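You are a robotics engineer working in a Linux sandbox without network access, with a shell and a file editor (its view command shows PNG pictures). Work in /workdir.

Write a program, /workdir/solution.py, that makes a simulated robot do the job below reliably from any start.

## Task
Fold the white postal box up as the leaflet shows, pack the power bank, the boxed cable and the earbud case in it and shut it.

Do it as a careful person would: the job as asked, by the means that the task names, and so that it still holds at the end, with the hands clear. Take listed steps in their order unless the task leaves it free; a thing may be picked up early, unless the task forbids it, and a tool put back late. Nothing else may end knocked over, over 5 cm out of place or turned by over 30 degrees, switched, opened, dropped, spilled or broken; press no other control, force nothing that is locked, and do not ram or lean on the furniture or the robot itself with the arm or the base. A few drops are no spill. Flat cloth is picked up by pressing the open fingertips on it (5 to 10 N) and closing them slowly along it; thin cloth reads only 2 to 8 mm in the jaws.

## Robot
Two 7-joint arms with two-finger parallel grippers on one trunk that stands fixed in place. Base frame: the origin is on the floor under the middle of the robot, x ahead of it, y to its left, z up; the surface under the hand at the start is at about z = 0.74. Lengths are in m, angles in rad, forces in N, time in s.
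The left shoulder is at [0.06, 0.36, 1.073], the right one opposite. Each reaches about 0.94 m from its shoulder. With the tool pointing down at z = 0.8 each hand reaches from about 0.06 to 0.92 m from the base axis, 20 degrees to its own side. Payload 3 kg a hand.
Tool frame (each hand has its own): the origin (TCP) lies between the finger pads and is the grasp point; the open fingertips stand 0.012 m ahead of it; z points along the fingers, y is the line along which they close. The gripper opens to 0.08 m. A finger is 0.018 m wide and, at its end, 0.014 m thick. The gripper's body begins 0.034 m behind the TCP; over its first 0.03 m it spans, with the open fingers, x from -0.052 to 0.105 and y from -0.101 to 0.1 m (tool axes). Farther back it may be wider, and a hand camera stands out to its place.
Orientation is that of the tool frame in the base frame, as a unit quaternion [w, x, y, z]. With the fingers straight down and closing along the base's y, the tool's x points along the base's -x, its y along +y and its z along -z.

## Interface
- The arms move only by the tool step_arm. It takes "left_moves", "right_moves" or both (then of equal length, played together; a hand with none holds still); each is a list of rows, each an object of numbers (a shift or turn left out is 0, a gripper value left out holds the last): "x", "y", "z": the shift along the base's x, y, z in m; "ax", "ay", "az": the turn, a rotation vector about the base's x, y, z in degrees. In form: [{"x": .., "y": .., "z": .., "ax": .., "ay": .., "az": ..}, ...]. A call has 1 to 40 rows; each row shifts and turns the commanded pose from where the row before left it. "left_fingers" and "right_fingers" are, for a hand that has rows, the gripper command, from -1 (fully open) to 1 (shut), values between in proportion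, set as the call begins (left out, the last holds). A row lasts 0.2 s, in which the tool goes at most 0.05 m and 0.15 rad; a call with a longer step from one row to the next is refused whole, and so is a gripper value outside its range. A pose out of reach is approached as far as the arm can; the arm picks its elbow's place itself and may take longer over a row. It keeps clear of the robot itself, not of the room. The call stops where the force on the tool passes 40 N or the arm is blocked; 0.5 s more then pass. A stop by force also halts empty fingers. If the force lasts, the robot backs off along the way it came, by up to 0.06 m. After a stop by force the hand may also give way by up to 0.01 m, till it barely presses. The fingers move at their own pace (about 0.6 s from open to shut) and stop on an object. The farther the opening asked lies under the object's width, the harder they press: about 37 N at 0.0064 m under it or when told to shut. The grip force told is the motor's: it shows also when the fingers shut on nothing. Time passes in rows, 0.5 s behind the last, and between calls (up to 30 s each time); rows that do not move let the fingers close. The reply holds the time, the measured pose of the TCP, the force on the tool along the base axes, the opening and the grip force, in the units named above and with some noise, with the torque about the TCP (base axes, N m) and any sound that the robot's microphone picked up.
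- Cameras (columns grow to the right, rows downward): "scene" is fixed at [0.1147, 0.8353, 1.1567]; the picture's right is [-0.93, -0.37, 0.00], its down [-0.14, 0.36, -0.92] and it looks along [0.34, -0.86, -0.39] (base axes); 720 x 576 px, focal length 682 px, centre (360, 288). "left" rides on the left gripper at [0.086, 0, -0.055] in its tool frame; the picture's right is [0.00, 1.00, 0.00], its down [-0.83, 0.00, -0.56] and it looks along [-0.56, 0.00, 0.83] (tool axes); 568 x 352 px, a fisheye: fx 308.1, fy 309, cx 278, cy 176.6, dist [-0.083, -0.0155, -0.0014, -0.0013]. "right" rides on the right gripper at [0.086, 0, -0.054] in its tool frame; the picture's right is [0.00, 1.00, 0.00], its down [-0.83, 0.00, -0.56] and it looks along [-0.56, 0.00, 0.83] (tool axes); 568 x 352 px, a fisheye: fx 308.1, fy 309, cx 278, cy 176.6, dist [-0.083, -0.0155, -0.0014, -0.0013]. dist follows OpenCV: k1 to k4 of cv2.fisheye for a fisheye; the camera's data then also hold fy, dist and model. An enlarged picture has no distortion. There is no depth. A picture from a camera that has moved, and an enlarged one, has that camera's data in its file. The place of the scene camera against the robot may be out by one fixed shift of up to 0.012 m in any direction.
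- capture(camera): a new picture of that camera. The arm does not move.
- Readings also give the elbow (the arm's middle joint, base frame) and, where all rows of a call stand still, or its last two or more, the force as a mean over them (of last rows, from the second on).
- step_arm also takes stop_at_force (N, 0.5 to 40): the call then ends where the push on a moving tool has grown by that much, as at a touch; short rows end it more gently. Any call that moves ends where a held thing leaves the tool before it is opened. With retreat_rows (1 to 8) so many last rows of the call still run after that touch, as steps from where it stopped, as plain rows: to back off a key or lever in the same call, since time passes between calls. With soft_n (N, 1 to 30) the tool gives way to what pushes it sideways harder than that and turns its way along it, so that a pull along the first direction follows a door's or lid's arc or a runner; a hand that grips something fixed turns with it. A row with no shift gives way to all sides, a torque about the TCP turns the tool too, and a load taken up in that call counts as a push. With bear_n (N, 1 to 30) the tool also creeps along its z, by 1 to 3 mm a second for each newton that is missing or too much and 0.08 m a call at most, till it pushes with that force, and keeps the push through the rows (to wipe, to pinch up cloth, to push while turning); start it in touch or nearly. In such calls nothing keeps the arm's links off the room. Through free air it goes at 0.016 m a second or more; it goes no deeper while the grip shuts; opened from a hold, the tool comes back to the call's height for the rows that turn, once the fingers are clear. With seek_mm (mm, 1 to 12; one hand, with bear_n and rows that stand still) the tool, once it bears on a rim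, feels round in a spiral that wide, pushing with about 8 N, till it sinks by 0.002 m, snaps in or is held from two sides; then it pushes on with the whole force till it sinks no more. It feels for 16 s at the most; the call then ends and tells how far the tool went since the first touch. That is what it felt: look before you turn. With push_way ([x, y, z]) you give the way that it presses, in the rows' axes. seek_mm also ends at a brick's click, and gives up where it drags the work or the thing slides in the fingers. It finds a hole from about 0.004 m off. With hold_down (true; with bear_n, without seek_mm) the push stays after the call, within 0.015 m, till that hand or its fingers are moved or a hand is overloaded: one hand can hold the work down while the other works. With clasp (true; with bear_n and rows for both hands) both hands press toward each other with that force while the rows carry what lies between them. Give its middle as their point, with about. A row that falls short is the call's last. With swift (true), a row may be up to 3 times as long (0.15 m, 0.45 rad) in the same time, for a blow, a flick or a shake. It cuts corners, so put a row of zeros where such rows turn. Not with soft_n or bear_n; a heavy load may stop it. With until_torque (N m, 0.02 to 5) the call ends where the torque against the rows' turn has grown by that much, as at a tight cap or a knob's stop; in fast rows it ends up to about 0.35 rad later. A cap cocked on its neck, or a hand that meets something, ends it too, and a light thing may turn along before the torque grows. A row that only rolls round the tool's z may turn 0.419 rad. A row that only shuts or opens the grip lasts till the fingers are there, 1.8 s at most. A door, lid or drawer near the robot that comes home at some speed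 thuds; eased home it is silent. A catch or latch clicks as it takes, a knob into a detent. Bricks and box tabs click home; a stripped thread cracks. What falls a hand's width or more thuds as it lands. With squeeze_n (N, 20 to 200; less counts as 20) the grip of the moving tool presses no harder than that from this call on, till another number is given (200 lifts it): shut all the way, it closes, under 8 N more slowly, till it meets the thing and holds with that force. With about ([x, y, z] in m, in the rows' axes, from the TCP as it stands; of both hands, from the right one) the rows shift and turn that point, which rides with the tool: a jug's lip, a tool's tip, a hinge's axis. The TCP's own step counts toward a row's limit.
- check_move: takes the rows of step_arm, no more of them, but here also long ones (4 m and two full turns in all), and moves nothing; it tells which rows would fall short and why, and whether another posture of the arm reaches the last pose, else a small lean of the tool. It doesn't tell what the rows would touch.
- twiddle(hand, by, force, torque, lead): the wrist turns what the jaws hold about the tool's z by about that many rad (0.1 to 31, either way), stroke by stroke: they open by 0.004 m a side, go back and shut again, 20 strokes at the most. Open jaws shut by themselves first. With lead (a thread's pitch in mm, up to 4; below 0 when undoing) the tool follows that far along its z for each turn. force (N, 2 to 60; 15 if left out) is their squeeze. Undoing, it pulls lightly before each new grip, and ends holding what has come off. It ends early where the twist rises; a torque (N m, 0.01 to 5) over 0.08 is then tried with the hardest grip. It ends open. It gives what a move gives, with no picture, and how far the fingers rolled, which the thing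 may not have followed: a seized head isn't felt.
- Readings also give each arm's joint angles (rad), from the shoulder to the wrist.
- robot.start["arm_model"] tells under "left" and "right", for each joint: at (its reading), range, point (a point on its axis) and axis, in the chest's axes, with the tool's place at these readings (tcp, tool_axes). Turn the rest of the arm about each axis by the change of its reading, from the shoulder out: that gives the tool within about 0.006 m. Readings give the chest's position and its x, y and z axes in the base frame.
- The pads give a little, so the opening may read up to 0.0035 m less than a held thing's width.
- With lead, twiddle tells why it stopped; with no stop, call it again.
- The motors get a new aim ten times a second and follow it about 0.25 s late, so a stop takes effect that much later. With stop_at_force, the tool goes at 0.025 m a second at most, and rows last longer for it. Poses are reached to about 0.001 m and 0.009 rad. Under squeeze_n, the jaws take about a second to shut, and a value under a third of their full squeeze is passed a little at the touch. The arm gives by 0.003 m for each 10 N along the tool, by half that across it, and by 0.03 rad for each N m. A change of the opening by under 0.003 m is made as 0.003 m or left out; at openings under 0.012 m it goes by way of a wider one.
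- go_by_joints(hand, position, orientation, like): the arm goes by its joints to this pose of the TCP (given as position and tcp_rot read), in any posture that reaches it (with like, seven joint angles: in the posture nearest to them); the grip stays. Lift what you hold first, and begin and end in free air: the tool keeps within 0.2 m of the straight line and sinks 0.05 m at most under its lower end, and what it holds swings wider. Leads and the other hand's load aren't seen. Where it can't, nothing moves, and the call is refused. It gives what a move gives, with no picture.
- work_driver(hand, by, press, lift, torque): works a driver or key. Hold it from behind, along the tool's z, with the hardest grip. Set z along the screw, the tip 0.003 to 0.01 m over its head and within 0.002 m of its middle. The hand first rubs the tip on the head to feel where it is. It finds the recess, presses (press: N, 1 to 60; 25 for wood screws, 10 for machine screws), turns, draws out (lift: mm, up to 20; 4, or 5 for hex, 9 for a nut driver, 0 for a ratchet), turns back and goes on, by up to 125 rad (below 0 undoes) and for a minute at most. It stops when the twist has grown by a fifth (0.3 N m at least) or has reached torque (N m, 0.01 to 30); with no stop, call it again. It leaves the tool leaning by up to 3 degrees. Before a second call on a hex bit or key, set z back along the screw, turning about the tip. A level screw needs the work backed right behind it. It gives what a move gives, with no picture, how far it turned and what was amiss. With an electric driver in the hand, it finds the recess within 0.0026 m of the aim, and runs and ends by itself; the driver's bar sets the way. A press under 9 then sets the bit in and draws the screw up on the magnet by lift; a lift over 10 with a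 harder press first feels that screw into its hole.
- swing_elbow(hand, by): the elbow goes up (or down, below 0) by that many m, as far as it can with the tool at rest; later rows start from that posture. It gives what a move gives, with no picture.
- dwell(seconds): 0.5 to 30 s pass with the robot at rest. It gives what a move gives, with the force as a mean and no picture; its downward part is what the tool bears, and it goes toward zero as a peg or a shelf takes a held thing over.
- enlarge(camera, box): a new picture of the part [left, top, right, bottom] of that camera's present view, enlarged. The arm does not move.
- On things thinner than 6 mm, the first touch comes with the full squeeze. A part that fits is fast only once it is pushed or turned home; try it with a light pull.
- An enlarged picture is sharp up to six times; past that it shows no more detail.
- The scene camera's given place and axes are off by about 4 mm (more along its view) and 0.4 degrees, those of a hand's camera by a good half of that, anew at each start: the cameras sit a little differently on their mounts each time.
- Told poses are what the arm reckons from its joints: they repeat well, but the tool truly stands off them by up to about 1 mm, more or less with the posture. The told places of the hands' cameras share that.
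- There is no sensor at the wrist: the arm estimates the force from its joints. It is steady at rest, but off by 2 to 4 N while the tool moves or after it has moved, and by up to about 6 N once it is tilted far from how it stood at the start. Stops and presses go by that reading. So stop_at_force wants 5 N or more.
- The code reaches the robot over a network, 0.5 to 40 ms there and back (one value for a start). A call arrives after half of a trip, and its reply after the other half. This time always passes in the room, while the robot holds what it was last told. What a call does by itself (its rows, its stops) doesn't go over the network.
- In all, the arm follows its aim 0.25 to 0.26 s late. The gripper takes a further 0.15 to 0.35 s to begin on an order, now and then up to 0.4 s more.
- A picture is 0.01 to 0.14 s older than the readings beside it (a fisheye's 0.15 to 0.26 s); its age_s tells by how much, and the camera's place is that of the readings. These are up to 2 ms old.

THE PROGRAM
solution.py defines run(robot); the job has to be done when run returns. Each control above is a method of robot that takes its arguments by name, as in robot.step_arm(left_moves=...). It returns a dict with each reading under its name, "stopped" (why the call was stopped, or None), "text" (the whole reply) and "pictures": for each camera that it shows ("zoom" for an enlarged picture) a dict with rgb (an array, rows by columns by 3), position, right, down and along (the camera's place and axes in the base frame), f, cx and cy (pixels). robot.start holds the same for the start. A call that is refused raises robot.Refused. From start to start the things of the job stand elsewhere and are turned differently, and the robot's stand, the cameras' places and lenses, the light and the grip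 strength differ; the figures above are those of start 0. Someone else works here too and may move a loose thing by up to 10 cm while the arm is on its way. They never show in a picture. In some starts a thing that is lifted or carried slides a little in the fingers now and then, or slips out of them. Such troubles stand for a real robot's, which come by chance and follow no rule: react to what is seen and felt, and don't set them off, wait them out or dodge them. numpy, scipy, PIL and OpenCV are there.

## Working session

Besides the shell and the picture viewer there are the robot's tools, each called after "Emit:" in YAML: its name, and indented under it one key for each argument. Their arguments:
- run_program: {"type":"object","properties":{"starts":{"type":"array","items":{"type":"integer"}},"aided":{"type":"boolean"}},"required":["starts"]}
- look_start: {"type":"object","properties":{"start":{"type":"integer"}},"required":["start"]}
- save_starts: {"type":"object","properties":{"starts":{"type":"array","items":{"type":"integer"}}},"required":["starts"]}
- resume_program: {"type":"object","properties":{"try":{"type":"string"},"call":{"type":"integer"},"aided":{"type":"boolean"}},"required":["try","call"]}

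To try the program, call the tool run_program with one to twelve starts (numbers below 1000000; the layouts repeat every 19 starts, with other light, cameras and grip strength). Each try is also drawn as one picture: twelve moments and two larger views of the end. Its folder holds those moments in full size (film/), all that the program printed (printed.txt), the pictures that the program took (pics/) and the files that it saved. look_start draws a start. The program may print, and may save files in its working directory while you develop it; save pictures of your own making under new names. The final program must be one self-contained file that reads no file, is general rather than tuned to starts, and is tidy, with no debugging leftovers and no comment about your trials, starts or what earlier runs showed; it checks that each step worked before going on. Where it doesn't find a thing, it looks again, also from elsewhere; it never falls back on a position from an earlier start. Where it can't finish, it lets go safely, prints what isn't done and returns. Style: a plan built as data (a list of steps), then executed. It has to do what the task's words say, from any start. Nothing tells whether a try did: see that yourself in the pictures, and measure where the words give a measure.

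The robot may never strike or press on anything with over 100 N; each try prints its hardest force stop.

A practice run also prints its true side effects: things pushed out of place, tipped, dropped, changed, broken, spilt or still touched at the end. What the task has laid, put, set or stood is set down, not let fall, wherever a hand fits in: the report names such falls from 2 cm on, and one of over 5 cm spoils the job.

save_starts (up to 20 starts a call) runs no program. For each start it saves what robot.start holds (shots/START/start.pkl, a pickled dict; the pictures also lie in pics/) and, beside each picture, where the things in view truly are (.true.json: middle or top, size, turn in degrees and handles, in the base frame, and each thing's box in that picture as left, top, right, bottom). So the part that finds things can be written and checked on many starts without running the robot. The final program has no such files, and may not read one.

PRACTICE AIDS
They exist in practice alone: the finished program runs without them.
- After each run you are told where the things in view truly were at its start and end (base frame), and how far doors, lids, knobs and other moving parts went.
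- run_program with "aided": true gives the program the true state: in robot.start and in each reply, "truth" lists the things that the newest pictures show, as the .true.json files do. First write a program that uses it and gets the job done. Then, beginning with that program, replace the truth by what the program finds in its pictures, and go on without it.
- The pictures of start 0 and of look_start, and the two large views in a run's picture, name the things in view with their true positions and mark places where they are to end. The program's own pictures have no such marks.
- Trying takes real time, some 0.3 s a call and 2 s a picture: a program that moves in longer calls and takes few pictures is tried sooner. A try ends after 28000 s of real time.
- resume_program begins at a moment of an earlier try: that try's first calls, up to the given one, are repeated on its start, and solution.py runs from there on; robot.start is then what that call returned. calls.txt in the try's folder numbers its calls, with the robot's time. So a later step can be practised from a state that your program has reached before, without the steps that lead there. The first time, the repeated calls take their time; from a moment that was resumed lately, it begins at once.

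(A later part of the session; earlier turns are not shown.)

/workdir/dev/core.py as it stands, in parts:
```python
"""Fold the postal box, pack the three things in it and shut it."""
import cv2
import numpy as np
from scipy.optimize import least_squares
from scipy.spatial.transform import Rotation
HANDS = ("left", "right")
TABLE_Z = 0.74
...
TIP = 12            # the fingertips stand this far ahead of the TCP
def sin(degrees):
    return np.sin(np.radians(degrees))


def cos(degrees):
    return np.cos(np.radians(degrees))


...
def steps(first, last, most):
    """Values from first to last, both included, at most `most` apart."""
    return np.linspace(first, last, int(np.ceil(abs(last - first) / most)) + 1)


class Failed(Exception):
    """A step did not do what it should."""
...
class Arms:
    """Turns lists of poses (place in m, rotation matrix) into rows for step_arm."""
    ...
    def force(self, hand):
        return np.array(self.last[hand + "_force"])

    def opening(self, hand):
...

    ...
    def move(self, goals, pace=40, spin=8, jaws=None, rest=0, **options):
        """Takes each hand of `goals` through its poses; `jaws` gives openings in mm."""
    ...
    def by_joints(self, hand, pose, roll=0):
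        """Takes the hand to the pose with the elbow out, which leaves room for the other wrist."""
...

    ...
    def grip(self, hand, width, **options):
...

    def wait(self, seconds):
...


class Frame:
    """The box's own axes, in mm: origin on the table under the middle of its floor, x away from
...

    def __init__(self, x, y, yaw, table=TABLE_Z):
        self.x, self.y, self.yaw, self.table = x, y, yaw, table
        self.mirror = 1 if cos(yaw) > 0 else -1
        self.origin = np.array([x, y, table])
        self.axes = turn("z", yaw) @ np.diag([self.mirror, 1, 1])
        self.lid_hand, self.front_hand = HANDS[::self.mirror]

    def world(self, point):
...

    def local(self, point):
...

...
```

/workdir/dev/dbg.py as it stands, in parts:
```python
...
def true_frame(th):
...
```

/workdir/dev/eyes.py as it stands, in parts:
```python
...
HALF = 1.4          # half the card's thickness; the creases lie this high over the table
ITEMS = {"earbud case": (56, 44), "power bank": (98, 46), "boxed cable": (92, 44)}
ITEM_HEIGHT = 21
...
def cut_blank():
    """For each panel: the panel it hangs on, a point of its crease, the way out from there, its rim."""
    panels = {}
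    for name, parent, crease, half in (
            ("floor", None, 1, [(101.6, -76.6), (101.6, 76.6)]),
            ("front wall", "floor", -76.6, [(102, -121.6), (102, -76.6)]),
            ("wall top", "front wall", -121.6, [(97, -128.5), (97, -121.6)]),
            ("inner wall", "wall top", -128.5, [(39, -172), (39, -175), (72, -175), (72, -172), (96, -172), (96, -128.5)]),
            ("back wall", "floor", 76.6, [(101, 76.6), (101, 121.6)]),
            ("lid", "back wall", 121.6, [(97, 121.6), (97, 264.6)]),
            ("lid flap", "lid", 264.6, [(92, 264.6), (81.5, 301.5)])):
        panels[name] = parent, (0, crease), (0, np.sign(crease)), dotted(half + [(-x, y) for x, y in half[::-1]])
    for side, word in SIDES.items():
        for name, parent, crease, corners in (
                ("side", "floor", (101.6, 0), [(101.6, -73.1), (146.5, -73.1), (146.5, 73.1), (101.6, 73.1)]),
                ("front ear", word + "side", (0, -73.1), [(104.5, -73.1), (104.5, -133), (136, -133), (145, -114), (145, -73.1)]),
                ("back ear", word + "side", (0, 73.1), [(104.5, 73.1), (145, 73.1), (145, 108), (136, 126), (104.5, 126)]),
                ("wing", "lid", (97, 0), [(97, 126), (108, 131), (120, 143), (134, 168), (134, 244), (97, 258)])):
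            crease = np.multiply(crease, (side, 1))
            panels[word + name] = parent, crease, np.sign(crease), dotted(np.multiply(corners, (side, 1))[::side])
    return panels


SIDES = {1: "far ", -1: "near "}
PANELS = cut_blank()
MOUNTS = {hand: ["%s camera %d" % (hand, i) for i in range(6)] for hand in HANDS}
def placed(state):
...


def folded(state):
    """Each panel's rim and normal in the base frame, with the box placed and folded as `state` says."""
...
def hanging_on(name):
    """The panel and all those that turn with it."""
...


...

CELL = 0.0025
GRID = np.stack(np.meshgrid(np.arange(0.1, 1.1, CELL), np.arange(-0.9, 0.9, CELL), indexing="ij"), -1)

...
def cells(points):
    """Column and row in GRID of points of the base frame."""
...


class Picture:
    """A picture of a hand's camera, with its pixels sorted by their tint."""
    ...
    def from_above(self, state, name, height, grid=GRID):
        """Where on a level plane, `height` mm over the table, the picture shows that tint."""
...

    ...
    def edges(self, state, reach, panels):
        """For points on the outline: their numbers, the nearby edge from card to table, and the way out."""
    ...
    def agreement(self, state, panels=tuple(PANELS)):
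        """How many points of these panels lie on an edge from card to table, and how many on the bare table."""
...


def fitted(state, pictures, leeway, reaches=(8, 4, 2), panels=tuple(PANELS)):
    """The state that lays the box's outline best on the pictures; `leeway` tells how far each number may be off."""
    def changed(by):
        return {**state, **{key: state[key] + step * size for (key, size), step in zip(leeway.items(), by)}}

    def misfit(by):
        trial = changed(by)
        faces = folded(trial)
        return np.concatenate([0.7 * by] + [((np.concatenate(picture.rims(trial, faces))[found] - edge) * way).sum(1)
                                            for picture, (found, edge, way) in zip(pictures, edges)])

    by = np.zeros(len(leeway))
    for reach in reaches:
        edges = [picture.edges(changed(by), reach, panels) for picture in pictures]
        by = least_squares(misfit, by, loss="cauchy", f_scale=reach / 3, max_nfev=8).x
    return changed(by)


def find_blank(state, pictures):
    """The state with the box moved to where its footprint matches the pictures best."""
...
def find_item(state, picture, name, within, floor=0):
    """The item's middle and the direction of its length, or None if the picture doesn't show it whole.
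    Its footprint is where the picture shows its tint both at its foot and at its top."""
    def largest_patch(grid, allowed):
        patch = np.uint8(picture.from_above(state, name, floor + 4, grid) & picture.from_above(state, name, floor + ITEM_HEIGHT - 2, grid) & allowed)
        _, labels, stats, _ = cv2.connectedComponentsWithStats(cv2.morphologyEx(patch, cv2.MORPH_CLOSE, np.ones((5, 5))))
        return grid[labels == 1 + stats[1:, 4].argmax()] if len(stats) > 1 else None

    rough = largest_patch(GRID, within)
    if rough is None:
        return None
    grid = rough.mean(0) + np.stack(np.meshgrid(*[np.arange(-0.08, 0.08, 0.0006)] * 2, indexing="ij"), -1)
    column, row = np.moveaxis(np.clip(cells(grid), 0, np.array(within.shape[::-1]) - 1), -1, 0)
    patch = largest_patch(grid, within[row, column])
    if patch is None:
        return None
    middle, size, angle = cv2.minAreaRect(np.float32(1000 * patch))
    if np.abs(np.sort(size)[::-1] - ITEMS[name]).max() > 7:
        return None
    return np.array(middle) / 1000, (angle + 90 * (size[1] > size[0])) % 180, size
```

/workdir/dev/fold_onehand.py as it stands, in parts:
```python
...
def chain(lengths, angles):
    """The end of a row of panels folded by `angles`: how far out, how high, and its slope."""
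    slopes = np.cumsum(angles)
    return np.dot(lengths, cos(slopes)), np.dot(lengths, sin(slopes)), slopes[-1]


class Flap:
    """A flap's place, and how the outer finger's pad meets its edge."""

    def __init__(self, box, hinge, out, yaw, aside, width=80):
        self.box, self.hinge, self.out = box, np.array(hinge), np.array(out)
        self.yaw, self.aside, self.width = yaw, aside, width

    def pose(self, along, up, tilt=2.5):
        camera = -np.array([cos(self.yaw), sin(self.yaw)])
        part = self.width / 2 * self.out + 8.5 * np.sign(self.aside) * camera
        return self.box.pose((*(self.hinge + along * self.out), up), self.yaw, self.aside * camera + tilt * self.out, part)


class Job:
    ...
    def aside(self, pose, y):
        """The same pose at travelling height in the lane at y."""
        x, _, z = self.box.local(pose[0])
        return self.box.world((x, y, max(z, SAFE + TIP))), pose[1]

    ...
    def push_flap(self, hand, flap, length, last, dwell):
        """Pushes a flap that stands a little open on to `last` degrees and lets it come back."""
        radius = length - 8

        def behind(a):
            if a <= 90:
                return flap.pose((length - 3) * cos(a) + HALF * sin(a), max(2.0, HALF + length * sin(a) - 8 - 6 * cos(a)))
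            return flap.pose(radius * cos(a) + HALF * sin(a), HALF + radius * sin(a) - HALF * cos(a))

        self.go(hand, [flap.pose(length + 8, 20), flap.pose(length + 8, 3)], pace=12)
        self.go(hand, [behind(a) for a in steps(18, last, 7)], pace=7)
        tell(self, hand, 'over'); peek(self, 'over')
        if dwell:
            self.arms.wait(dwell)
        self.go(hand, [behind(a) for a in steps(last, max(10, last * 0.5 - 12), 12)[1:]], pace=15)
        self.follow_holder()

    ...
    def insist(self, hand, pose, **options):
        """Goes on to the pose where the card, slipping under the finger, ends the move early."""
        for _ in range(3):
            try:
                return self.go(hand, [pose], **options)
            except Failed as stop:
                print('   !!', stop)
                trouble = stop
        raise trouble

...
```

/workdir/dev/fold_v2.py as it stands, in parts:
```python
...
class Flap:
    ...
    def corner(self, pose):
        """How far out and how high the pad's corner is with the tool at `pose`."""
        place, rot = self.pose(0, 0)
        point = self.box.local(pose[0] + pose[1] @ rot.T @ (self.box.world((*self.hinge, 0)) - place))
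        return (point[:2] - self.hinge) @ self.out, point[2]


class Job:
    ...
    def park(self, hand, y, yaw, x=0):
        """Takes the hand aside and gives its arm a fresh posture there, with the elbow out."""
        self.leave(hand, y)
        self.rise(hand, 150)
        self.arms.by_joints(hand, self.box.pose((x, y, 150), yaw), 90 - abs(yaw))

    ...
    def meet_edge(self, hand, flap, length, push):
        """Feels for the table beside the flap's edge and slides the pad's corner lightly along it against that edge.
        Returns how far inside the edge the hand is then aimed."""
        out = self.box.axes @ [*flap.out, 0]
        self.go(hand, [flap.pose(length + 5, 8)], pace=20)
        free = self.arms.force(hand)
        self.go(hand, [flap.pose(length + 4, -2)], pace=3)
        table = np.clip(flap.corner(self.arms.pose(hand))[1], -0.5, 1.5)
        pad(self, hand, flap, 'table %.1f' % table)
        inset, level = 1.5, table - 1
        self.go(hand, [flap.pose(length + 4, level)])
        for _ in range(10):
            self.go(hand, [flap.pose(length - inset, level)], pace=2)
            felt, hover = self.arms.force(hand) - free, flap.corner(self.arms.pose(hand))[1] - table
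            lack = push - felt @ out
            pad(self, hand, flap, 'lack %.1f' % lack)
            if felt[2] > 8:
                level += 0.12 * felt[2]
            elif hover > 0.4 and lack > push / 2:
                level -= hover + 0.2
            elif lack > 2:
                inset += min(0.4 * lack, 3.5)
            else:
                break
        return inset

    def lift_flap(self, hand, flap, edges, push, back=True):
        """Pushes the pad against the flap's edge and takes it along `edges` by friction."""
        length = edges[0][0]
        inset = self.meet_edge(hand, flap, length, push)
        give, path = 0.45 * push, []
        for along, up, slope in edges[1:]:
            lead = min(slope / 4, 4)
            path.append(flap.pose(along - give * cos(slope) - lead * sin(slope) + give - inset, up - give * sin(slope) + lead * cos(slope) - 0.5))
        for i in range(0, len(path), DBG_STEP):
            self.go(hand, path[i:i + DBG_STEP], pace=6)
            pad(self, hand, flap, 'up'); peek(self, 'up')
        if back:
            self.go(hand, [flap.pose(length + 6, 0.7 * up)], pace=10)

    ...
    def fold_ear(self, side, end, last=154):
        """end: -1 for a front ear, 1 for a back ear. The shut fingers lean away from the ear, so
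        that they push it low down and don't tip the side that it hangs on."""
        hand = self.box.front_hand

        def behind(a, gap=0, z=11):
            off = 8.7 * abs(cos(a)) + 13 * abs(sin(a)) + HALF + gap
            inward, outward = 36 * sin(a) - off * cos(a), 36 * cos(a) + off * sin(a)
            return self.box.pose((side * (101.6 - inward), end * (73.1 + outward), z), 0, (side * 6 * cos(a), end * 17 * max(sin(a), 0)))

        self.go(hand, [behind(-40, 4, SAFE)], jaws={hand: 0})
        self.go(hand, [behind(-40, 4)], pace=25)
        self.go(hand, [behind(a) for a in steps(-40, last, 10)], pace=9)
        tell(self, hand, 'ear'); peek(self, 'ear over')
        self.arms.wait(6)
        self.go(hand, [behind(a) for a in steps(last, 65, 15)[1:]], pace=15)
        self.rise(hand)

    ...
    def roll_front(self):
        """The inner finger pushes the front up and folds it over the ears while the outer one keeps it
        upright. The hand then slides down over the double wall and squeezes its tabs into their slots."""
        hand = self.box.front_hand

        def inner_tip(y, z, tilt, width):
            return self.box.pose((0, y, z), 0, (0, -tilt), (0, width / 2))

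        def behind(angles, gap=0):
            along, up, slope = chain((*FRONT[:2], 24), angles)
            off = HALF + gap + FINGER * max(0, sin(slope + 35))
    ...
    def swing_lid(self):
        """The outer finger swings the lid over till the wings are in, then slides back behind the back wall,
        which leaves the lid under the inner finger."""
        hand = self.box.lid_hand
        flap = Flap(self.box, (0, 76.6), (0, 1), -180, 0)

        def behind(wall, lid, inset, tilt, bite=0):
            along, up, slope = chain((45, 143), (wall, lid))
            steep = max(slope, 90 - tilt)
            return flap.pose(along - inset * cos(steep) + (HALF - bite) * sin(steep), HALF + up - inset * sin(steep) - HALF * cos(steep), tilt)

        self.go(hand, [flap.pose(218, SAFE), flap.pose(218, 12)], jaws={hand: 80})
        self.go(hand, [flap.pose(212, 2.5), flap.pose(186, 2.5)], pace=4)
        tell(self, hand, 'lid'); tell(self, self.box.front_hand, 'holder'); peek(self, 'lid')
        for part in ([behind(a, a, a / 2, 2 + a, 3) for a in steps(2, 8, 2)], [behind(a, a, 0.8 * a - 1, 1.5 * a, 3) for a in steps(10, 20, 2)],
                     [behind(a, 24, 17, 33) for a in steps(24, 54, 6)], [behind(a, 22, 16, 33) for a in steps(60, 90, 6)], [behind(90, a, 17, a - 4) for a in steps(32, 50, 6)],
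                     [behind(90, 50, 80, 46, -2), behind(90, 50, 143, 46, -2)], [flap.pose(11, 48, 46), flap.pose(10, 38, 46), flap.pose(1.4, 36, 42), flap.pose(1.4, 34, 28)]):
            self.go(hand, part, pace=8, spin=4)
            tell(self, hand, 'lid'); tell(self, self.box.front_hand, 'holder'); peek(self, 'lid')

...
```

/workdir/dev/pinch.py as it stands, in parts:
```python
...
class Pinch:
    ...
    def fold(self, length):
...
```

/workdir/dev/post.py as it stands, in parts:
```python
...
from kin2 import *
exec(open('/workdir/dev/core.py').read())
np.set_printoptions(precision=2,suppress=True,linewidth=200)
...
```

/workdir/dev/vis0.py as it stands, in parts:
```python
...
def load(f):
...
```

```bash
cd /workdir && cat > dev/fold.py <<'E'


# ---------------------------------------------------------------- the job

FINGER = 14
FRONT = (45, 6.9, 43.5)         # front wall, wall top and inner wall
SAFE = 80                       # the fingertips travel at this height
ROOM = Frame(0, 0, 0)
PLACE = {"x": 0.01, "y": 0.01, "yaw": 3}
BERTHS = {                      # where each item's middle is to lie, and how far behind that it is gripped
    "earbud case": (0, -27, 0), "power bank": (-49, 3, 18), "boxed cable": (49, 3, 18),
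}


def chain(lengths, angles):
    """The end of a row of panels folded by `angles`: how far out, how high, and its slope."""
    slopes = np.cumsum(angles)
    return np.dot(lengths, cos(slopes)), np.dot(lengths, sin(slopes)), slopes[-1]


def patch(polygons, margin=0):
    """The cells of GRID within `margin` mm of these polygons."""
    free = np.ones(GRID.shape[:2], np.uint8)
    for polygon in polygons:
        cv2.fillPoly(free, [cells(polygon)], 0)
    return cv2.distanceTransform(free, cv2.DIST_L2, 5) * CELL * 1000 <= margin


def rectangle(frame, left, right, front, back):
    return frame.world([(left, front, 0), (right, front, 0), (right, back, 0), (left, back, 0)])


def require(condition, complaint):
    if not condition:
        raise Failed(complaint)


class Flap:
    """A flap's place, and how the outer finger's pad meets its edge."""

    def __init__(self, box, hinge, out, yaw, aside, width=80):
        self.box, self.hinge, self.out = box, np.array(hinge), np.array(out)
        self.yaw, self.aside, self.width = yaw, aside, width

    def pose(self, along, up, tilt=1.5):
        camera = -np.array([cos(self.yaw), sin(self.yaw)])
        part = self.width / 2 * self.out + 8.5 * np.sign(self.aside) * camera
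        return self.box.pose((*(self.hinge + along * self.out), up), self.yaw, self.aside * camera + tilt * self.out, part)

    def corner(self, pose):
        """How far out and how high the pad's corner is with the tool at `pose`."""
        place, rot = self.pose(0, 0)
        point = self.box.local(pose[0] + pose[1] @ rot.T @ (self.box.world((*self.hinge, 0)) - place))
        return (point[:2] - self.hinge) @ self.out, point[2]


class Job:
    def __init__(self, robot):
        self.robot, self.arms = robot, Arms(robot)
        self.state = dict.fromkeys([*PLACE, *PANELS, *MOUNTS["left"], *MOUNTS["right"]], 0.0)
        self.items, self.holds = {}, {}
        self.table = self.within = self.target = None
        self.attempt = 0

    @property
    def box(self):
        return placed(self.state)

    # ------------------------------------------------------------ getting about

    def go(self, hand, poses, **options):
        self.holds.pop(hand, None)
        self.arms.move({hand: poses}, **options)

    def insist(self, hand, pose, **options):
        """Goes on to the pose where the card, slipping under the finger, ends the move early."""
        for left in (2, 1, 0):
            try:
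                return self.go(hand, [pose], **options)
            except Failed:
                if not left:
                    raise

    def raised(self, pose, height):
        return np.array([*pose[0][:2], max(pose[0][2], TABLE_Z + (height + TIP) / 1000)]), pose[1]

    def rise(self, hand, height=SAFE, **options):
        if self.raised(self.arms.aim[hand], height)[0][2] > self.arms.aim[hand][0][2] + 0.002:
            self.go(hand, [self.raised(self.arms.aim[hand], height)], **options)

    def aside(self, pose, y):
        """The same pose at travelling height in the lane at y."""
        x, _, z = self.box.local(pose[0])
        return self.raised((self.box.world((x, y, z)), pose[1]), SAFE)

    def leave(self, hand, lane):
        self.rise(hand)
        self.go(hand, [self.aside(self.arms.aim[hand], lane)])

    def park(self, hand, y, yaw):
        """Takes the hand aside and gives its arm a fresh posture there, with the elbow out."""
        self.rise(hand, 170)
        self.go(hand, [(self.box.world((0, y, 170 + TIP)), self.arms.aim[hand][1])], jaws={hand: 80})
        self.arms.by_joints(hand, self.box.pose((0, y, 170), yaw), 90 - abs(yaw))

    def press(self, poses, force):
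        """Brings the fingertips down on the flat card, till they press straight down with that force.
        `poses` gives each hand's pose with its tips on the table."""
        def lifted(height):
            return {hand: [(place + [0, 0, height / 1000], rot)] for hand, (place, rot) in poses.items()}

        self.arms.move(lifted(14))
        free = {hand: self.arms.force(hand) * [1, 1, 0] for hand in poses}
        self.arms.move(lifted(2 * HALF - 0.2 * force), pace=4, rest=1)
        for _ in range(3):
            lack = {hand: [0, 0, force] - (self.arms.force(hand) - free[hand]) for hand in poses}
            if np.abs(list(lack.values())).max() < 3:
                break
            self.arms.move({hand: [(self.arms.aim[hand][0] - lack[hand] * [0.0003, 0.0003, 0.00025], self.arms.aim[hand][1])]
                            for hand in poses}, pace=3, rest=1)

    def hold(self, hand, spot, yaw, lean, force, width=80):
        """One hand holds the box down there, and the other looks where the box lies then."""
        if self.holds.get(hand) == (spot, yaw, lean):
            return
        other = HANDS[hand == "left"]
        self.stand_back(other)
        self.rise(hand)
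        self.go(hand, [self.box.pose((*spot, SAFE), yaw, lean)], jaws={hand: width})
        self.press({hand: self.box.pose((*spot, 0), yaw, lean)}, force)
        self.holds[hand] = spot, yaw, lean
        self.look(other)

    def let_go(self):
        for hand in HANDS:
            self.arms.aim[hand] = self.arms.pose(hand)
            self.insist(hand, self.raised(self.arms.aim[hand], SAFE), pace=15)

    # ------------------------------------------------------------ looking

    def picture(self, hand):
        return Picture(hand, self.robot.capture(camera=hand)["pictures"][hand])

    def stand_back(self, hand):
        """Takes the hand to where it sees the box from its own end and is out of the other's way."""
        view = self.box.pose((0, -150, 170), 90) if hand == self.box.front_hand else self.box.pose((0, 330, 170), -90)
        place, rot = self.arms.aim[hand]
        if np.linalg.norm(place - view[0]) > 0.01 or np.abs(rot - view[1]).max() > 0.05:
            self.go(hand, [self.raised((place, rot), SAFE), (view[0], rot), view], jaws={hand: 80}, rest=1)

    def look(self, hand, *moved):
        """Measures where the box lies and how its panels stand; those in `moved` may stand anyhow."""
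        self.stand_back(hand)
        picture = self.picture(hand)
        loose = [panel for name in moved for panel in hanging_on(name)]
        state = fitted(self.state, [picture], PLACE, (20, 8, 3), [name for name in PANELS if name not in loose])
        for name in moved:
            state[name] = max(range(0, 120, 2), key=lambda a: picture.agreement({**state, name: a}, hanging_on(name)) @ (1, -2))
        leeway = {name: 5 for name in PANELS if name in loose or state[name] > 3}
        self.state = fitted(state, [picture], {**PLACE, **leeway}, (4, 2))

    def survey(self):
        """Finds the blank, the table's free top and the items, and learns from the views of the blank how the cameras sit."""
        sides, pictures = dict(zip(HANDS, (1, -1))), []
        self.arms.move({hand: [self.raised(self.arms.aim[hand], 350)] for hand in HANDS}, jaws=dict.fromkeys(HANDS, 80))
        for x, lean in ((470, 0), (410, 22)):
            self.arms.move({hand: [ROOM.pose((x, (200 + 60 * self.attempt) * side, 390), 0, (lean, 0))] for hand, side in sides.items()}, rest=1)
            pictures += map(self.picture, HANDS)
        for hand, side in sides.items():
            self.arms.by_joints(hand, ROOM.pose((450, 200 * side, 230), -90 * side))
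        self.arms.wait(0.5)
        pictures += map(self.picture, HANDS)
        state = fitted(find_blank(self.state, pictures[:4]), pictures[:4], PLACE)
        mounts = {key: 2.5 if i < 3 else 0.3 for hand in HANDS for i, key in enumerate(MOUNTS[hand])}
        self.state = state = fitted(state, pictures, {**PLACE, **mounts}, (6, 3, 2))
        on_edge, on_table = sum(picture.agreement(state) for picture in pictures)
        require(on_edge > 500 and on_table < on_edge / 10, "the blank isn't found")

        bare = np.any([picture.from_above(state, "table", 0) for picture in pictures[:4]], 0) | self.footprint(state, 10)
        top = cv2.morphologyEx(np.uint8(binary_fill_holes(bare)), cv2.MORPH_OPEN, np.ones((100, 100)))
        self.table = top > 0
        require(self.table.any(), "the table isn't found")
        self.within = cv2.fillConvexPoly(np.zeros_like(top), cv2.convexHull(cv2.findNonZero(top)), 1) > 0
        for name in ITEMS:
            places = [place for place in (find_item(state, picture, name, self.within) for picture in pictures) if place]
            require(places, "the %s isn't found" % name)
            self.items[name] = min(places, key=lambda place: place.doubt)

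    # ------------------------------------------------------------ making room

    def footprint(self, state, margin):
        return patch([rim for rim, _ in folded(state).values()], margin)

    def outline_of(self, name):
        length, width = ITEMS[name]
        return rectangle(Frame(*self.items[name].middle, self.items[name].angle), -length / 2, length / 2, -width / 2, width / 2)

    def on_the_way(self, share):
        """The state with the blank dragged that share of the way to its target."""
        spin = (self.target["yaw"] - self.state["yaw"] + 180) % 360 - 180
        return {**self.state, "yaw": self.state["yaw"] + share * spin,
                **{key: self.state[key] + share * (self.target[key] - self.state[key]) for key in "xy"}}

    def make_room(self):
        """Picks a place for the blank with room for the hands all round, and sets aside what lies in the way."""
        def cost(target):
            return abs(target["x"] - 0.5) + CELL * (patch([rectangle(placed(target), -168, 202, -195, 320)]) & ~self.table).sum() / 20

        mirror = self.box.mirror
        self.target = min(({"x": x, "y": -0.06 * mirror, "yaw": 90 - 90 * mirror} for x in np.arange(0.35, 0.72, 0.005)), key=cost)
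        needed = patch([rectangle(placed(self.target), -195, 195, -225, 375)])
        for share in steps(0, 1, 0.2):
            needed |= self.footprint(self.on_the_way(share), 20)
        for name in sorted(ITEMS, key=lambda name: -abs(self.items[name].middle[1])):
            if (patch([self.outline_of(name)]) & needed).any():
                taken = needed | ~self.table | patch([self.outline_of(other) for other in ITEMS if other != name], 15)
                room = cv2.distanceTransform(np.uint8(~taken), cv2.DIST_L2, 5) * CELL * 1000
                spots = GRID[(room > ITEMS[name][0] / 2 + 20) & (GRID[..., 0] > 0.3) & (GRID[..., 0] < 0.72)]
                require(len(spots), "there is no room for the %s" % name)
                spot = spots[np.linalg.norm(spots - self.items[name].middle, axis=1).argmin()]
                hand = self.pick(name)
                self.put(hand, name, ROOM.pose((*1000 * spot, 0), 0), 30)
                self.items[name] = Place(spot, 0, 0)
                self.withdraw(hand)

    def square_up(self):
        """Both hands drag the blank to its target."""
        front, lid = self.box.front_hand, self.box.lid_hand

        def both(box):
            return {front: box.pose((0, -40, 0), 90, (0, -18)), lid: box.pose((0, 190, 0), -90, (0, 18))}

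        self.park(front, -150, 90)
        self.park(lid, 330, -90)
        self.look(front)
        for _ in range(4):
            start, end = self.box, placed(self.on_the_way(1))
            off = np.abs(end.local(start.world([(0, -175, 0), (0, 300, 0)])) - [(0, -175, 0), (0, 300, 0)]).max(0)
            if off[0] < 7 and off[1] < 15:
                return
            self.arms.move({hand: [self.raised(pose, SAFE)] for hand, pose in both(start).items()})
            self.press(both(start), 12)
            way = [both(placed(self.on_the_way(share))) for share in np.linspace(0, 1, int(off.max() / 8) + 3)]
            self.arms.move({hand: [(poses[hand][0] + self.arms.aim[hand][0] - way[0][hand][0], poses[hand][1]) for poses in way] for hand in HANDS})
            self.arms.move({hand: [self.raised(self.arms.aim[hand], SAFE)] for hand in HANDS}, pace=20)
            self.state = self.on_the_way(1)
            for hand in HANDS:
                self.stand_back(hand)
            pictures = list(map(self.picture, HANDS))
            self.state = fitted(find_blank(self.state, pictures), pictures, PLACE)
        raise Failed("the blank doesn't follow the fingers")

    # ------------------------------------------------------------ handling the items

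    def withdraw(self, hand):
        """Takes the hand up and to its own side, clear of the leaflet."""
        self.rise(hand, 170)
        place, rot = self.arms.aim[hand]
        self.go(hand, [(np.array([self.target["x"], 0.33 if hand == "left" else -0.33, place[2]]), rot)])

    def pick(self, name, offset=0):
        """Takes the item across its width, `offset` mm from its middle toward what is to be its back end."""
        hand = HANDS[int(self.items[name].middle[1] < 0)]
        side, width = (1 if hand == "left" else -1), ITEMS[name][1]
        toward_camera = offset if hand == self.box.lid_hand else -offset
        blocked = self.within & ~self.table

        def grasp(height, yaw):
            item = self.items[name]
            yaw += (item.angle - yaw + 90) % 180 - 90
            return ROOM.pose((*(1000 * item.middle - toward_camera * np.array([cos(yaw), sin(yaw)])), height), yaw)

        def awkward(yaw):
            place, rot = grasp(0, yaw)
            return abs(yaw * side + 45) + (patch([[place, place + 0.1 * rot[:, 0]]], 30) & blocked).sum()

        self.withdraw(HANDS[hand == "left"])
        self.withdraw(hand)
        yaw = min((y for y in self.items[name].angle + np.array([-360, -180, 0, 180]) if -200 < y * side < 50), key=awkward)
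        self.arms.by_joints(hand, (self.arms.aim[hand][0], grasp(0, yaw)[1]), 90 + yaw * side)
        self.go(hand, [(np.array([self.arms.aim[hand][0][0], *grasp(170, yaw)[0][1:]]), grasp(0, yaw)[1])], jaws={hand: 80}, squeeze_n=200)
        for height in (150, 60, 60, 60, 60):
            self.go(hand, [grasp(height, yaw)], rest=1)
            before, seen = self.items[name], find_item(self.state, self.picture(hand), name, self.within)
            require(seen, "the %s isn't where it was" % name)
            self.items[name] = seen
            if height < 100 and np.linalg.norm(seen.middle - before.middle) < 0.008:
                break
        self.go(hand, [grasp(35, yaw)], jaws={hand: width + 22})
        self.go(hand, [grasp(6, yaw)], pace=10)
        self.arms.grip(hand, 0, squeeze_n=20)
        self.arms.wait(0.5)
        require(abs(self.arms.opening(hand) - width) < 5, "the %s isn't in the jaws" % name)
        return hand

    def put(self, hand, name, pose, clearance):
        """Carries the item, `clearance` mm over the table, and sets it down with the fingertips over `pose`."""
        def over(height):
            return pose[0] + [0, 0, (6 + height) / 1000], pose[1]

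        width = ITEMS[name][1]
        place, rot = self.raised(self.arms.aim[hand], 6 + clearance)
        back = np.array([min(place[0], pose[0][0] + 0.06), *place[1:]])
        self.go(hand, [(place, rot), (back, rot), over(clearance)], pace=20, spin=7, rest=1)
        require(abs(self.arms.opening(hand) - width) < 5, "the %s has slipped out" % name)
        self.go(hand, [over(28)], pace=15)
        try:
            self.go(hand, [over(-2)], pace=5, stop_at_force=7)
        except Failed:
            require(self.arms.pose(hand)[0][2] < over(10)[0][2], "the %s doesn't reach the bottom" % name)
        self.arms.grip(hand, width + 7, squeeze_n=200)
        self.rise(hand, pace=20)

    def pack(self, name):
        x, y, offset = BERTHS[name]
        hand = self.pick(name, offset)
        self.put(hand, name, self.box.pose((x, y + offset, 2 * HALF), 90 if hand == self.box.front_hand else -90), 56)

    # ------------------------------------------------------------ working a flap

    def meet_edge(self, hand, flap, length, push):
        """Feels for the table beside the flap's edge and slides the pad's corner lightly along it against that edge.
        Returns how far inside the edge the hand is then aimed."""
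        out = self.box.axes @ [*flap.out, 0]
        self.go(hand, [flap.pose(length + 5, 8)], pace=20)
        free = self.arms.force(hand)
        self.go(hand, [flap.pose(length + 4, -2)], pace=3)
        table = np.clip(flap.corner(self.arms.pose(hand))[1], -0.5, 1.5)
        inset, level = 1.5, table - 1
        self.go(hand, [flap.pose(length + 4, level)])
        for _ in range(10):
            self.go(hand, [flap.pose(length - inset, level)], pace=2)
            felt, hover = self.arms.force(hand) - free, flap.corner(self.arms.pose(hand))[1] - table
            lack = push - felt @ out
            if felt[2] > 8:
                level += 0.12 * felt[2]
            elif hover > 0.4 and lack > push / 2:
                level -= hover + 0.2
            elif lack > 2:
                inset += min(0.4 * lack, 3.5)
            else:
                break
        return inset

    def lift_flap(self, hand, flap, edges, push):
        """Pushes the pad against the flap's edge and takes it along `edges` by friction."""
        length = edges[0][0]
        self.go(hand, [flap.pose(length + 6, SAFE)], jaws={hand: flap.width})
        inset = self.meet_edge(hand, flap, length, push)
        give, path = 0.45 * push, []
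        for along, up, slope in edges[1:]:
            lead = min(slope / 4, 4)
            path.append(flap.pose(along - give * cos(slope) - lead * sin(slope) + give - inset, up - give * sin(slope) + lead * cos(slope) - 0.5))
        self.go(hand, path, pace=6)
        self.go(hand, [flap.pose(length + 6, 0.7 * up)], pace=10)

    def push_flap(self, hand, flap, length, last, dwell):
        """Pushes a flap that stands a little open on to `last` degrees and lets it come back."""
        radius = length - 8

        def behind(a):
            if a <= 90:
                return flap.pose((length - 3) * cos(a) + HALF * sin(a), max(2.0, HALF + length * sin(a) - 8 - 6 * cos(a)))
            return flap.pose(radius * cos(a) + HALF * sin(a), HALF + radius * sin(a) - HALF * cos(a))

        self.go(hand, [flap.pose(length + 8, SAFE)], jaws={hand: flap.width})
        self.go(hand, [flap.pose(length + 8, 20), flap.pose(length + 6, 3)], pace=15)
        self.go(hand, [behind(a) for a in steps(18, last, 7)], pace=7)
        if dwell:
            self.arms.wait(dwell)
        self.go(hand, [behind(a) for a in steps(last, max(10, last * 0.5 - 12), 12)[1:]], pace=15)

    def check(self, hand, name, least, most=180):
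        self.look(hand, name)
        require(least <= self.state[name] <= most, "the %s stands at %.0f degrees" % (name, self.state[name]))

    def approach(self, hand, pose, lane):
        """Comes to the pose's place by way of the lane, so as to keep off the other hand."""
        self.go(hand, [self.aside(pose, lane)])

    # ------------------------------------------------------------ the folds

    def lift_side(self, side):
        hand = self.box.front_hand
        self.hold(self.box.lid_hand, (0, 28), -90, (0, 20), 28)
        flap = Flap(self.box, (101.6 * side, -32), (side, 0), 90, 22)
        self.approach(hand, flap.pose(51, SAFE), -120)
        self.lift_flap(hand, flap, [chain([45], [a]) for a in steps(0, 60, 5)], 14)
        self.leave(hand, -120)
        self.check(hand, SIDES[side] + "side", 8)

    def fold_side(self, side):
        hand = self.box.front_hand
        self.hold(self.box.lid_hand, (0, 45), -90, (0, 4), 28)
        flap = Flap(self.box, (101.6 * side, -52), (side, 0), 90, 20)
        self.approach(hand, flap.pose(53, SAFE), -110)
        self.push_flap(hand, flap, 45, 161, 15)
        self.leave(hand, -110)
        self.check(hand, SIDES[side] + "side", 80)

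    def fold_ear(self, side, end, last=154):
        """end: -1 for a front ear, 1 for a back ear. The shut fingers lean away from the ear, so
        that they push it low down and don't tip the side that it hangs on."""
        hand = self.box.front_hand
        if end < 0:
            self.hold(self.box.lid_hand, (0, 105), -90, (0, 4), 20)
        else:
            self.hold(self.box.lid_hand, (0, 250), -90, (0, 20), 22)

        def behind(a, gap=0, z=11):
            off = 8.7 * abs(cos(a)) + 13 * abs(sin(a)) + HALF + gap
            inward, outward = 36 * sin(a) - off * cos(a), 36 * cos(a) + off * sin(a)
            return self.box.pose((side * (101.6 - inward), end * (73.1 + outward), z), 0, (side * 6 * cos(a), end * 17 * max(sin(a), 0)))

        self.go(hand, [self.aside(behind(-40, 4, 150), -150), behind(-40, 4, SAFE)], jaws={hand: 0})
        self.go(hand, [behind(-40, 4)], pace=25)
        self.go(hand, [behind(a) for a in steps(-40, last, 10)], pace=9)
        self.arms.wait(6)
        self.go(hand, [behind(a) for a in steps(last, 65, 15)[1:]], pace=15)
        name = SIDES[side] + ("front ear" if end < 0 else "back ear")
        self.state[name] = 90
        self.look(hand)

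    def lift_front(self):
        hand = self.box.front_hand
        self.hold(self.box.lid_hand, (0, 45), -90, (0, 4), 28)
        flap = Flap(self.box, (18, -76.6), (0, -1), 0, 22, 60)
        self.lift_flap(hand, flap, [chain(FRONT, (0, a, min(a, 16))) for a in steps(0, 30, 4)], 13)
        self.check(hand, "wall top", 3)

    def raise_front(self):
        hand = self.box.front_hand
        self.hold(self.box.lid_hand, (0, 45), -90, (0, 4), 28)
        flap = Flap(self.box, (0, -76.6), (0, -1), 0, 0, 45)

        def behind(angles, inset, tilt):
            along, up, slope = chain(FRONT, angles)
            steep = max(slope, 90 - tilt)
            along += HALF * sin(slope) - inset * cos(slope) - 9 * cos(steep)
            up += HALF - HALF * cos(slope) - inset * sin(slope) - 9 * sin(steep)
            return flap.pose(along, max(up, FINGER * sin(tilt)), tilt)

        self.go(hand, [flap.pose(103, SAFE, 6)], jaws={hand: 45})
        self.go(hand, [flap.pose(103, 20, 6), flap.pose(101, 1, 6)], pace=12)
        self.go(hand, [behind((0, 6, 5), 5, 6), behind((1, 11, 9), 6, 6), behind((3, 16, 14), 5, 12), behind((9, 19, 16), 3, 22),
                       behind((20, 19, 16), 1, 32), *(behind((a, 18, 15), 0, 35) for a in steps(28, 68, 8))], pace=6, spin=5)
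        self.arms.wait(4)
        self.go(hand, [behind((a, 10, 5), -3, 35) for a in (60, 40, 20)], pace=15)
        self.check(hand, "front wall", 18)

    def roll_front(self):
        """The inner finger pushes the front up and folds it over the ears while the outer one keeps it
        upright. The hand then slides down over the double wall and squeezes its tabs into their slots."""
        hand = self.box.front_hand
        self.hold(self.box.lid_hand, (0, 62), -90, (0, 4), 28)

        def inner_tip(y, z, tilt, width):
            return self.box.pose((0, y, z), 0, (0, -tilt), (0, width / 2))

        def behind(angles, gap=0):
            along, up, slope = chain((*FRONT[:2], 24), angles)
            off = HALF + gap + FINGER * max(0, sin(slope + 35))
            return inner_tip(-76.6 - along - off * sin(slope), max(HALF + up - off * cos(slope), 34), 35, 36)

        start = behind((30, 8, 6), 14)
        self.go(hand, [self.aside(self.raised(start, 150), -200), self.aside(start, -200)], jaws={hand: 36})
        self.go(hand, [start], pace=20)
        self.go(hand, [behind((a, 18, 14)) for a in steps(36, 85, 6)], pace=7)
        for y, z, tilt, width in ((-46, 66, 35, 36), (-54, 58, 35, 36), (-53, 50, 32, 33), (-50.5, 38, 28, 32)):
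            self.insist(hand, inner_tip(y, z, tilt, width), pace=3, spin=3, jaws={hand: width})
        self.leave(self.box.lid_hand, 190)
        for y, z, tilt, width in ((-50, 22, 8, 29), (-49.5, 11, -10, 29)):
            self.insist(hand, inner_tip(y, z, tilt, width), pace=3, spin=3, jaws={hand: width})
        for width in (23, 17, 0):
            self.insist(hand, self.box.pose((0, -81, 15), 0, (0, 10), (0, -max(width, 13) / 2)), pace=3, spin=3, jaws={hand: width})
        self.insist(hand, self.box.pose((0, -73.2, 12), 0), pace=3, spin=3)
        self.insist(hand, self.box.pose((0, -73.2, 0), 0), pace=2, squeeze_n=20)
        self.arms.grip(hand, 40, squeeze_n=200)
        self.state.update({"front wall": 90, "wall top": 83, "inner wall": 97})
        self.look(hand)

    def lift_wing(self, side):
        hand = self.box.lid_hand
        self.hold(self.box.front_hand, (0, 178), 90, (0, -20), 28, 70)
        flap = Flap(self.box, (97 * side, 226), (side, 0), -90, 22)
        self.approach(hand, flap.pose(43, SAFE), 290)
        self.lift_flap(hand, flap, [chain([37], [a]) for a in steps(0, 60, 5)], 16)
        self.leave(hand, 290)
        self.check(hand, SIDES[side] + "wing", 8)

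    def fold_wing(self, side):
        hand = self.box.lid_hand
        self.hold(self.box.front_hand, (0, 178), 90, (0, -20), 28, 70)
        flap = Flap(self.box, (97 * side, 228), (side, 0), -90, 22)
        self.approach(hand, flap.pose(45, SAFE), 290)
        self.push_flap(hand, flap, 37, 160, 10)
        self.leave(hand, 290)
        self.check(hand, SIDES[side] + "wing", 84)

    def freshen(self):
        self.let_go()
        self.park(self.box.lid_hand, 330, -90)
        self.park(self.box.front_hand, -150, 90)

    def lift_lid_flap(self):
        hand = self.box.lid_hand
        self.hold(self.box.front_hand, (-12, 170), 0, (-20, 0), 28, 70)
        flap = Flap(self.box, (20, 264.6), (0, 1), -180, 22, 60)
        self.approach(hand, flap.pose(43, 150), 340)
        self.lift_flap(hand, flap, [chain([37], [a]) for a in steps(0, 60, 5)], 18)
        self.leave(hand, 340)
        self.check(hand, "lid flap", 7)

    def fold_lid_flap(self):
        hand = self.box.lid_hand
        self.hold(self.box.front_hand, (-12, 170), 0, (-20, 0), 28, 70)
        flap = Flap(self.box, (22, 264.6), (0, 1), -180, 22, 60)
        self.approach(hand, flap.pose(45, 150), 340)
        self.push_flap(hand, flap, 37, 135, 0)
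        self.leave(hand, 340)
        self.check(hand, "lid flap", 55)

    # ------------------------------------------------------------ shutting

    def shut(self):
        self.freshen()
        self.look(self.box.front_hand)
        self.steady_front()
        self.look(self.box.lid_hand)
        self.park(self.box.lid_hand, 330, -180)
        self.swing_lid()
        self.tuck_flap()
        self.rise(self.box.lid_hand, 170, pace=8)
        self.state.update({"back wall": 88, "lid": 92, "lid flap": 86})
        self.look(self.box.front_hand)

    def steady_front(self):
        hand = self.box.front_hand
        self.go(hand, [self.box.pose((0, -78, z), 90, (0, -35)) for z in (SAFE, 56)], jaws={hand: 80})
        self.go(hand, [self.box.pose((0, -76.5, 40), 90, (0, -35))], pace=3)

    def swing_lid(self):
        """The outer finger swings the lid over till the wings are in, then slides back behind the back wall,
        which leaves the lid under the inner finger."""
        hand = self.box.lid_hand
        flap = Flap(self.box, (0, 76.6), (0, 1), -180, 0)

        def behind(wall, lid, inset, tilt, bite=0):
            along, up, slope = chain((45, 143), (wall, lid))
            steep = max(slope, 90 - tilt)
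            return flap.pose(along - inset * cos(steep) + (HALF - bite) * sin(steep), HALF + up - inset * sin(steep) - HALF * cos(steep), tilt)

        self.go(hand, [flap.pose(218, SAFE), flap.pose(218, 12)], jaws={hand: 80})
        self.go(hand, [flap.pose(212, 2.5), flap.pose(186, 2.5)], pace=4)
        for part in ([behind(a, a, a / 2, 2 + a, 3) for a in steps(2, 8, 2)], [behind(a, a, 0.8 * a - 1, 1.5 * a, 3) for a in steps(10, 20, 2)],
                     [behind(a, 24, 17, 33) for a in steps(24, 54, 6)], [behind(a, 22, 16, 33) for a in steps(60, 90, 6)], [behind(90, a, 17, a - 4) for a in steps(32, 50, 6)],
                     [behind(90, 50, 80, 46, -2), behind(90, 50, 143, 46, -2)], [flap.pose(11, 48, 46), flap.pose(10, 38, 46), flap.pose(1.4, 36, 42), flap.pose(1.4, 34, 28)]):
            self.go(hand, part, pace=8, spin=4)

    def tuck_flap(self):
        hand, other = self.box.front_hand, self.box.lid_hand
        brace = Flap(self.box, (0, 76.6), (0, 1), -180, 0)

        def edge(y, z):
            return self.box.pose((0, y, z), 90, (0, -30), (0, 8.5))

        self.go(hand, [edge(-82, 52), edge(-104, 60), edge(-104, 78)], pace=10)
        self.go(hand, [edge(-76, 74), edge(-60, 66)], pace=4)
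        self.arms.move({hand: [edge(-64, 58)], other: [brace.pose(1.4, 33, 18)]}, pace=1.5, spin=2)
        self.go(hand, [edge(-90, 62), edge(-130, 90)], pace=10)
        self.go(other, [brace.pose(1.4, 31, 12)], pace=2, spin=2)


# ---------------------------------------------------------------- the plan

PLAN = [
    ("find the things", Job.survey),
    ("make room for the blank", Job.make_room),
    ("lay the blank square", Job.square_up),
    ("lift the far side", Job.lift_side, 1),
    ("lift the near side", Job.lift_side, -1),
    ("fold the far side up", Job.fold_side, 1),
    ("fold the near side up", Job.fold_side, -1),
    ("fold the far front ear in", Job.fold_ear, 1, -1),
    ("fold the near front ear in", Job.fold_ear, -1, -1),
    ("lift the front", Job.lift_front),
    ("raise the front wall", Job.raise_front),
    ("roll the inner wall in", Job.roll_front),
    ("fold the far back ear in", Job.fold_ear, 1, 1),
    ("fold the near back ear in", Job.fold_ear, -1, 1),
    ("change hands", Job.freshen),
    ("lift the far wing", Job.lift_wing, 1),
    ("fold the far wing up", Job.fold_wing, 1),
    ("lift the near wing", Job.lift_wing, -1),
    ("fold the near wing up", Job.fold_wing, -1),
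    ("change hands", Job.freshen),
    ("lift the lid's flap", Job.lift_lid_flap),
    ("fold the lid's flap up", Job.fold_lid_flap),
    *(("pack the " + name, Job.pack, name) for name in ITEMS),
    ("shut the lid", Job.shut),
]
TRIES = 4


def carry_out(job, move, arguments):
    for job.attempt in range(TRIES):
        try:
            return move(job, *arguments)
        except (Failed, job.robot.Refused) as trouble:
            print("  %s" % trouble)
            if job.attempt == TRIES - 1:
                raise


def run(robot):
    job = Job(robot)
    for number, (title, move, *arguments) in enumerate(PLAN):
        print(title)
        try:
            carry_out(job, move, arguments)
        except (Failed, robot.Refused):
            job.let_go()
            print("Not done: " + "; ".join(step[0] for step in PLAN[number:]))
            return
    print("The box is packed and shut.")
E
python3 - <<'E'
import re
s=open('/workdir/dev/core.py').read()
s=s.replace('import cv2\n','from collections import namedtuple\n\nimport cv2\n').replace('from scipy.optimize','from scipy.ndimage import binary_fill_holes\nfrom scipy.optimize')
s=re.sub(r'    def spread\(self, hand\):.*?\n\n','',s,flags=re.S)
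s=s.replace('''    def __init__(self, x, y, yaw, table=TABLE_Z):
        self.x, self.y, self.yaw, self.table = x, y, yaw, table
''','''    def __init__(self, x, y, yaw):
        self.x, self.y, self.yaw = x, y, yaw
''').replace('np.array([x, y, table])','np.array([x, y, TABLE_Z])')
open('/workdir/dev/core.py','w').write(s)
s=open('/workdir/dev/eyes.py').read()
s=s.replace('''    if np.abs(np.sort(size)[::-1] - ITEMS[name]).max() > 7:
        return None
    return np.array(middle) / 1000, (angle + 90 * (size[1] > size[0])) % 180, size
''','''    doubt = np.abs(np.sort(size)[::-1] + 1 - ITEMS[name]).max()
    return Place(np.array(middle) / 1000, (angle + 90 * (size[1] > size[0])) % 180, doubt) if doubt < 7 else None
''').replace('CELL = 0.0025\n','Place = namedtuple("Place", "middle angle doubt")\nCELL = 0.0025\n')
open('/workdir/dev/eyes.py','w').write(s)
E
cat > dev/log.py <<'E'


# ---- debugging wrapper
import pickle as _pk
CFG=dict(first=0,last=99,truth=True,state=None)
_LOG=open('log.txt','w'); _REC=[]
def _name(k,m):
    k=k[17:]
    for w,s in (('right ',1),('left ',-1)):
        if k.startswith(w): return SIDES[s*m]+k[len(w):].replace('lid wing','wing')
    return k
def _short(k): return ''.join(w[0] for w in k.split()[:-1])+k.split()[-1][:4]
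def log(*a): print(*a,file=_LOG,flush=True)
class Spy:
    def __init__(s,robot):
        s.r=robot; s.start=robot.start; s.Refused=robot.Refused; s.n=CFG.get('call',0); s.T={}; s.job=None; s.fresh={}
    def __getattr__(s,k):
        def f(**kw):
            r=getattr(s.r,k)(**kw); s.n+=1
            if k in('capture','enlarge'):
                for t in r.get('truth',[]): s.T[t['name']]=t; s.fresh[t['name']]=t
                if kw['camera']!='scene': s.pic=(s.n,kw['camera']); _REC.append(('pic',s.n,kw['camera'],r.get('truth')))
            else:
                s.fresh={}; b=s.job.box; o=[]
                for h in HANDS:
                    w,x,y,z=r[h+'_tcp_rot']; R=Rotation.from_quat([x,y,z,w]).as_matrix(); F=np.array(r[h+'_force'])@b.axes
                    if h+'_moves' in kw or kw.get('hand')==h or abs(F).max()>6:
                        o.append('%s%s %s F%s o%.0f'%('*'*(h+'_moves' in kw or kw.get('hand')==h),'L' if h==b.lid_hand else 'W',b.local(np.array(r[h+'_position'])+R[:,2]*.012),np.round(F).astype(int),1000*r[h+'_opening']))
                log('%d t%.0f'%(s.n,r['clock']),k[:4],*o,r['stopped'] or '',r.get('heard',''),'j6 %.1f %.1f'%(r['left_joint angles'][5],r['right_joint angles'][5]))
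                if r.get('heard'): print('    heard',r['heard'])
            return r
        return f
def true_state(j):
    T=j.robot.fresh
    if not T: return None
    if sum('postal box ' in k for k in T)<14 or 'white postal box' not in T: j.robot.capture(camera='scene')
    st={}
    if 'white postal box' in T:
        b=true_frame(T); st={'x':b.x,'y':b.y,'yaw':b.yaw}
    st.update({_name(k,j.box.mirror):t['now'] for k,t in T.items() if 'now' in t})
    return st
def compare(j,tag,before,moved=()):
    pic=j.robot.pic; tr=true_state(j); st=j.state
    if tr is None: print('    ',tag,pic[0],'x %.3f y %.3f yaw %.1f'%(st['x'],st['y'],st['yaw']),*['%s=%.0f'%(_short(k),st[k]) for k in moved]); return
    _REC.append(('look',*pic,moved,before,dict(st),tr)); _pk.dump(_REC,open('rec.pkl','wb'))
    e=np.array([*j.box.local([tr['x'],tr['y'],0])[:2]*-1,(st['yaw']-tr['yaw']+180)%360-180]) if 'x' in tr else None
    s=' '.join('%s=%.0f/%.0f'%(_short(k),st[k],tr[k]) for k in PANELS if k in tr and (k in moved or abs(st[k]-tr[k])>3.5 or abs(before[k]-tr[k])>5))
    print('    ',tag,pic[0],'err',e,s); log('   LOOK',pic,e,s,'| x %.4f y %.4f yaw %.2f'%(st['x'],st['y'],st['yaw']))
    if CFG['truth']: st.update(tr)
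def _wrap(name,moved):
    f=getattr(Job,name)
    def g(j,*a):
        before=dict(j.state)
        try: return f(j,*a)
        finally:
            if name=='look' or j.robot.fresh: compare(j,name,before,moved(a))
    setattr(Job,name,g)
_wrap('look',lambda a:a[1:]); _wrap('survey',lambda a:()); _wrap('square_up',lambda a:())
_fi=find_item
def find_item(state,picture,name,within,*a):
    r=_fi(state,picture,name,within,*a); t=_SPY.fresh.get(name)
    if r and t: log('   ITEM',name,1000*(r.middle-t['centre'][:2]),'%.0f doubt %.1f'%((r.angle-t['yaw']+90)%180-90,r.doubt))
    return r
def run(robot):
    global _SPY
    _SPY=spy=Spy(robot); job=spy.job=Job(spy)
    if CFG['state']:
        d=_pk.load(open(CFG['state'],'rb')) if isinstance(CFG['state'],str) else CFG['state']
        job.arms.aim=d.pop('aim'); job.__dict__.update(d)
    for number,(title,move,*arguments) in enumerate(PLAN):
        if not CFG['first']<=number<=CFG['last']: continue
        print(number,title,'call',spy.n,'t=%.0f'%job.arms.last['clock']); log('=====',number,title)
        _pk.dump({**{k:v for k,v in job.__dict__.items() if k not in('robot','arms')},'aim':job.arms.aim},open('st%d.pkl'%number,'wb'))
        try: carry_out(job,getattr(Job,move.__name__),arguments)
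        except (Failed,robot.Refused):
            job.let_go(); print('NOT DONE'); return
    print('END call',spy.n,'t=%.0f'%job.arms.last['clock'])
    _pk.dump({**{k:v for k,v in job.__dict__.items() if k not in('robot','arms')},'aim':job.arms.aim},open('st%d.pkl'%(CFG['last']+1),'wb'))
E
cat > mkd.sh <<'E'
#!/bin/bash
# usage: mkd.sh "python dict args for CFG" [extra files]
cd /workdir; c="$1"; shift; cat dev/core.py dev/eyes.py dev/fold.py dev/dbg.py dev/log.py "$@" > solution.py; echo "CFG.update($c)" >> solution.py; python3 -m py_compile solution.py
E
chmod +x mkd.sh; ./mkd.sh "last=4"
```

```text
(no output)
```

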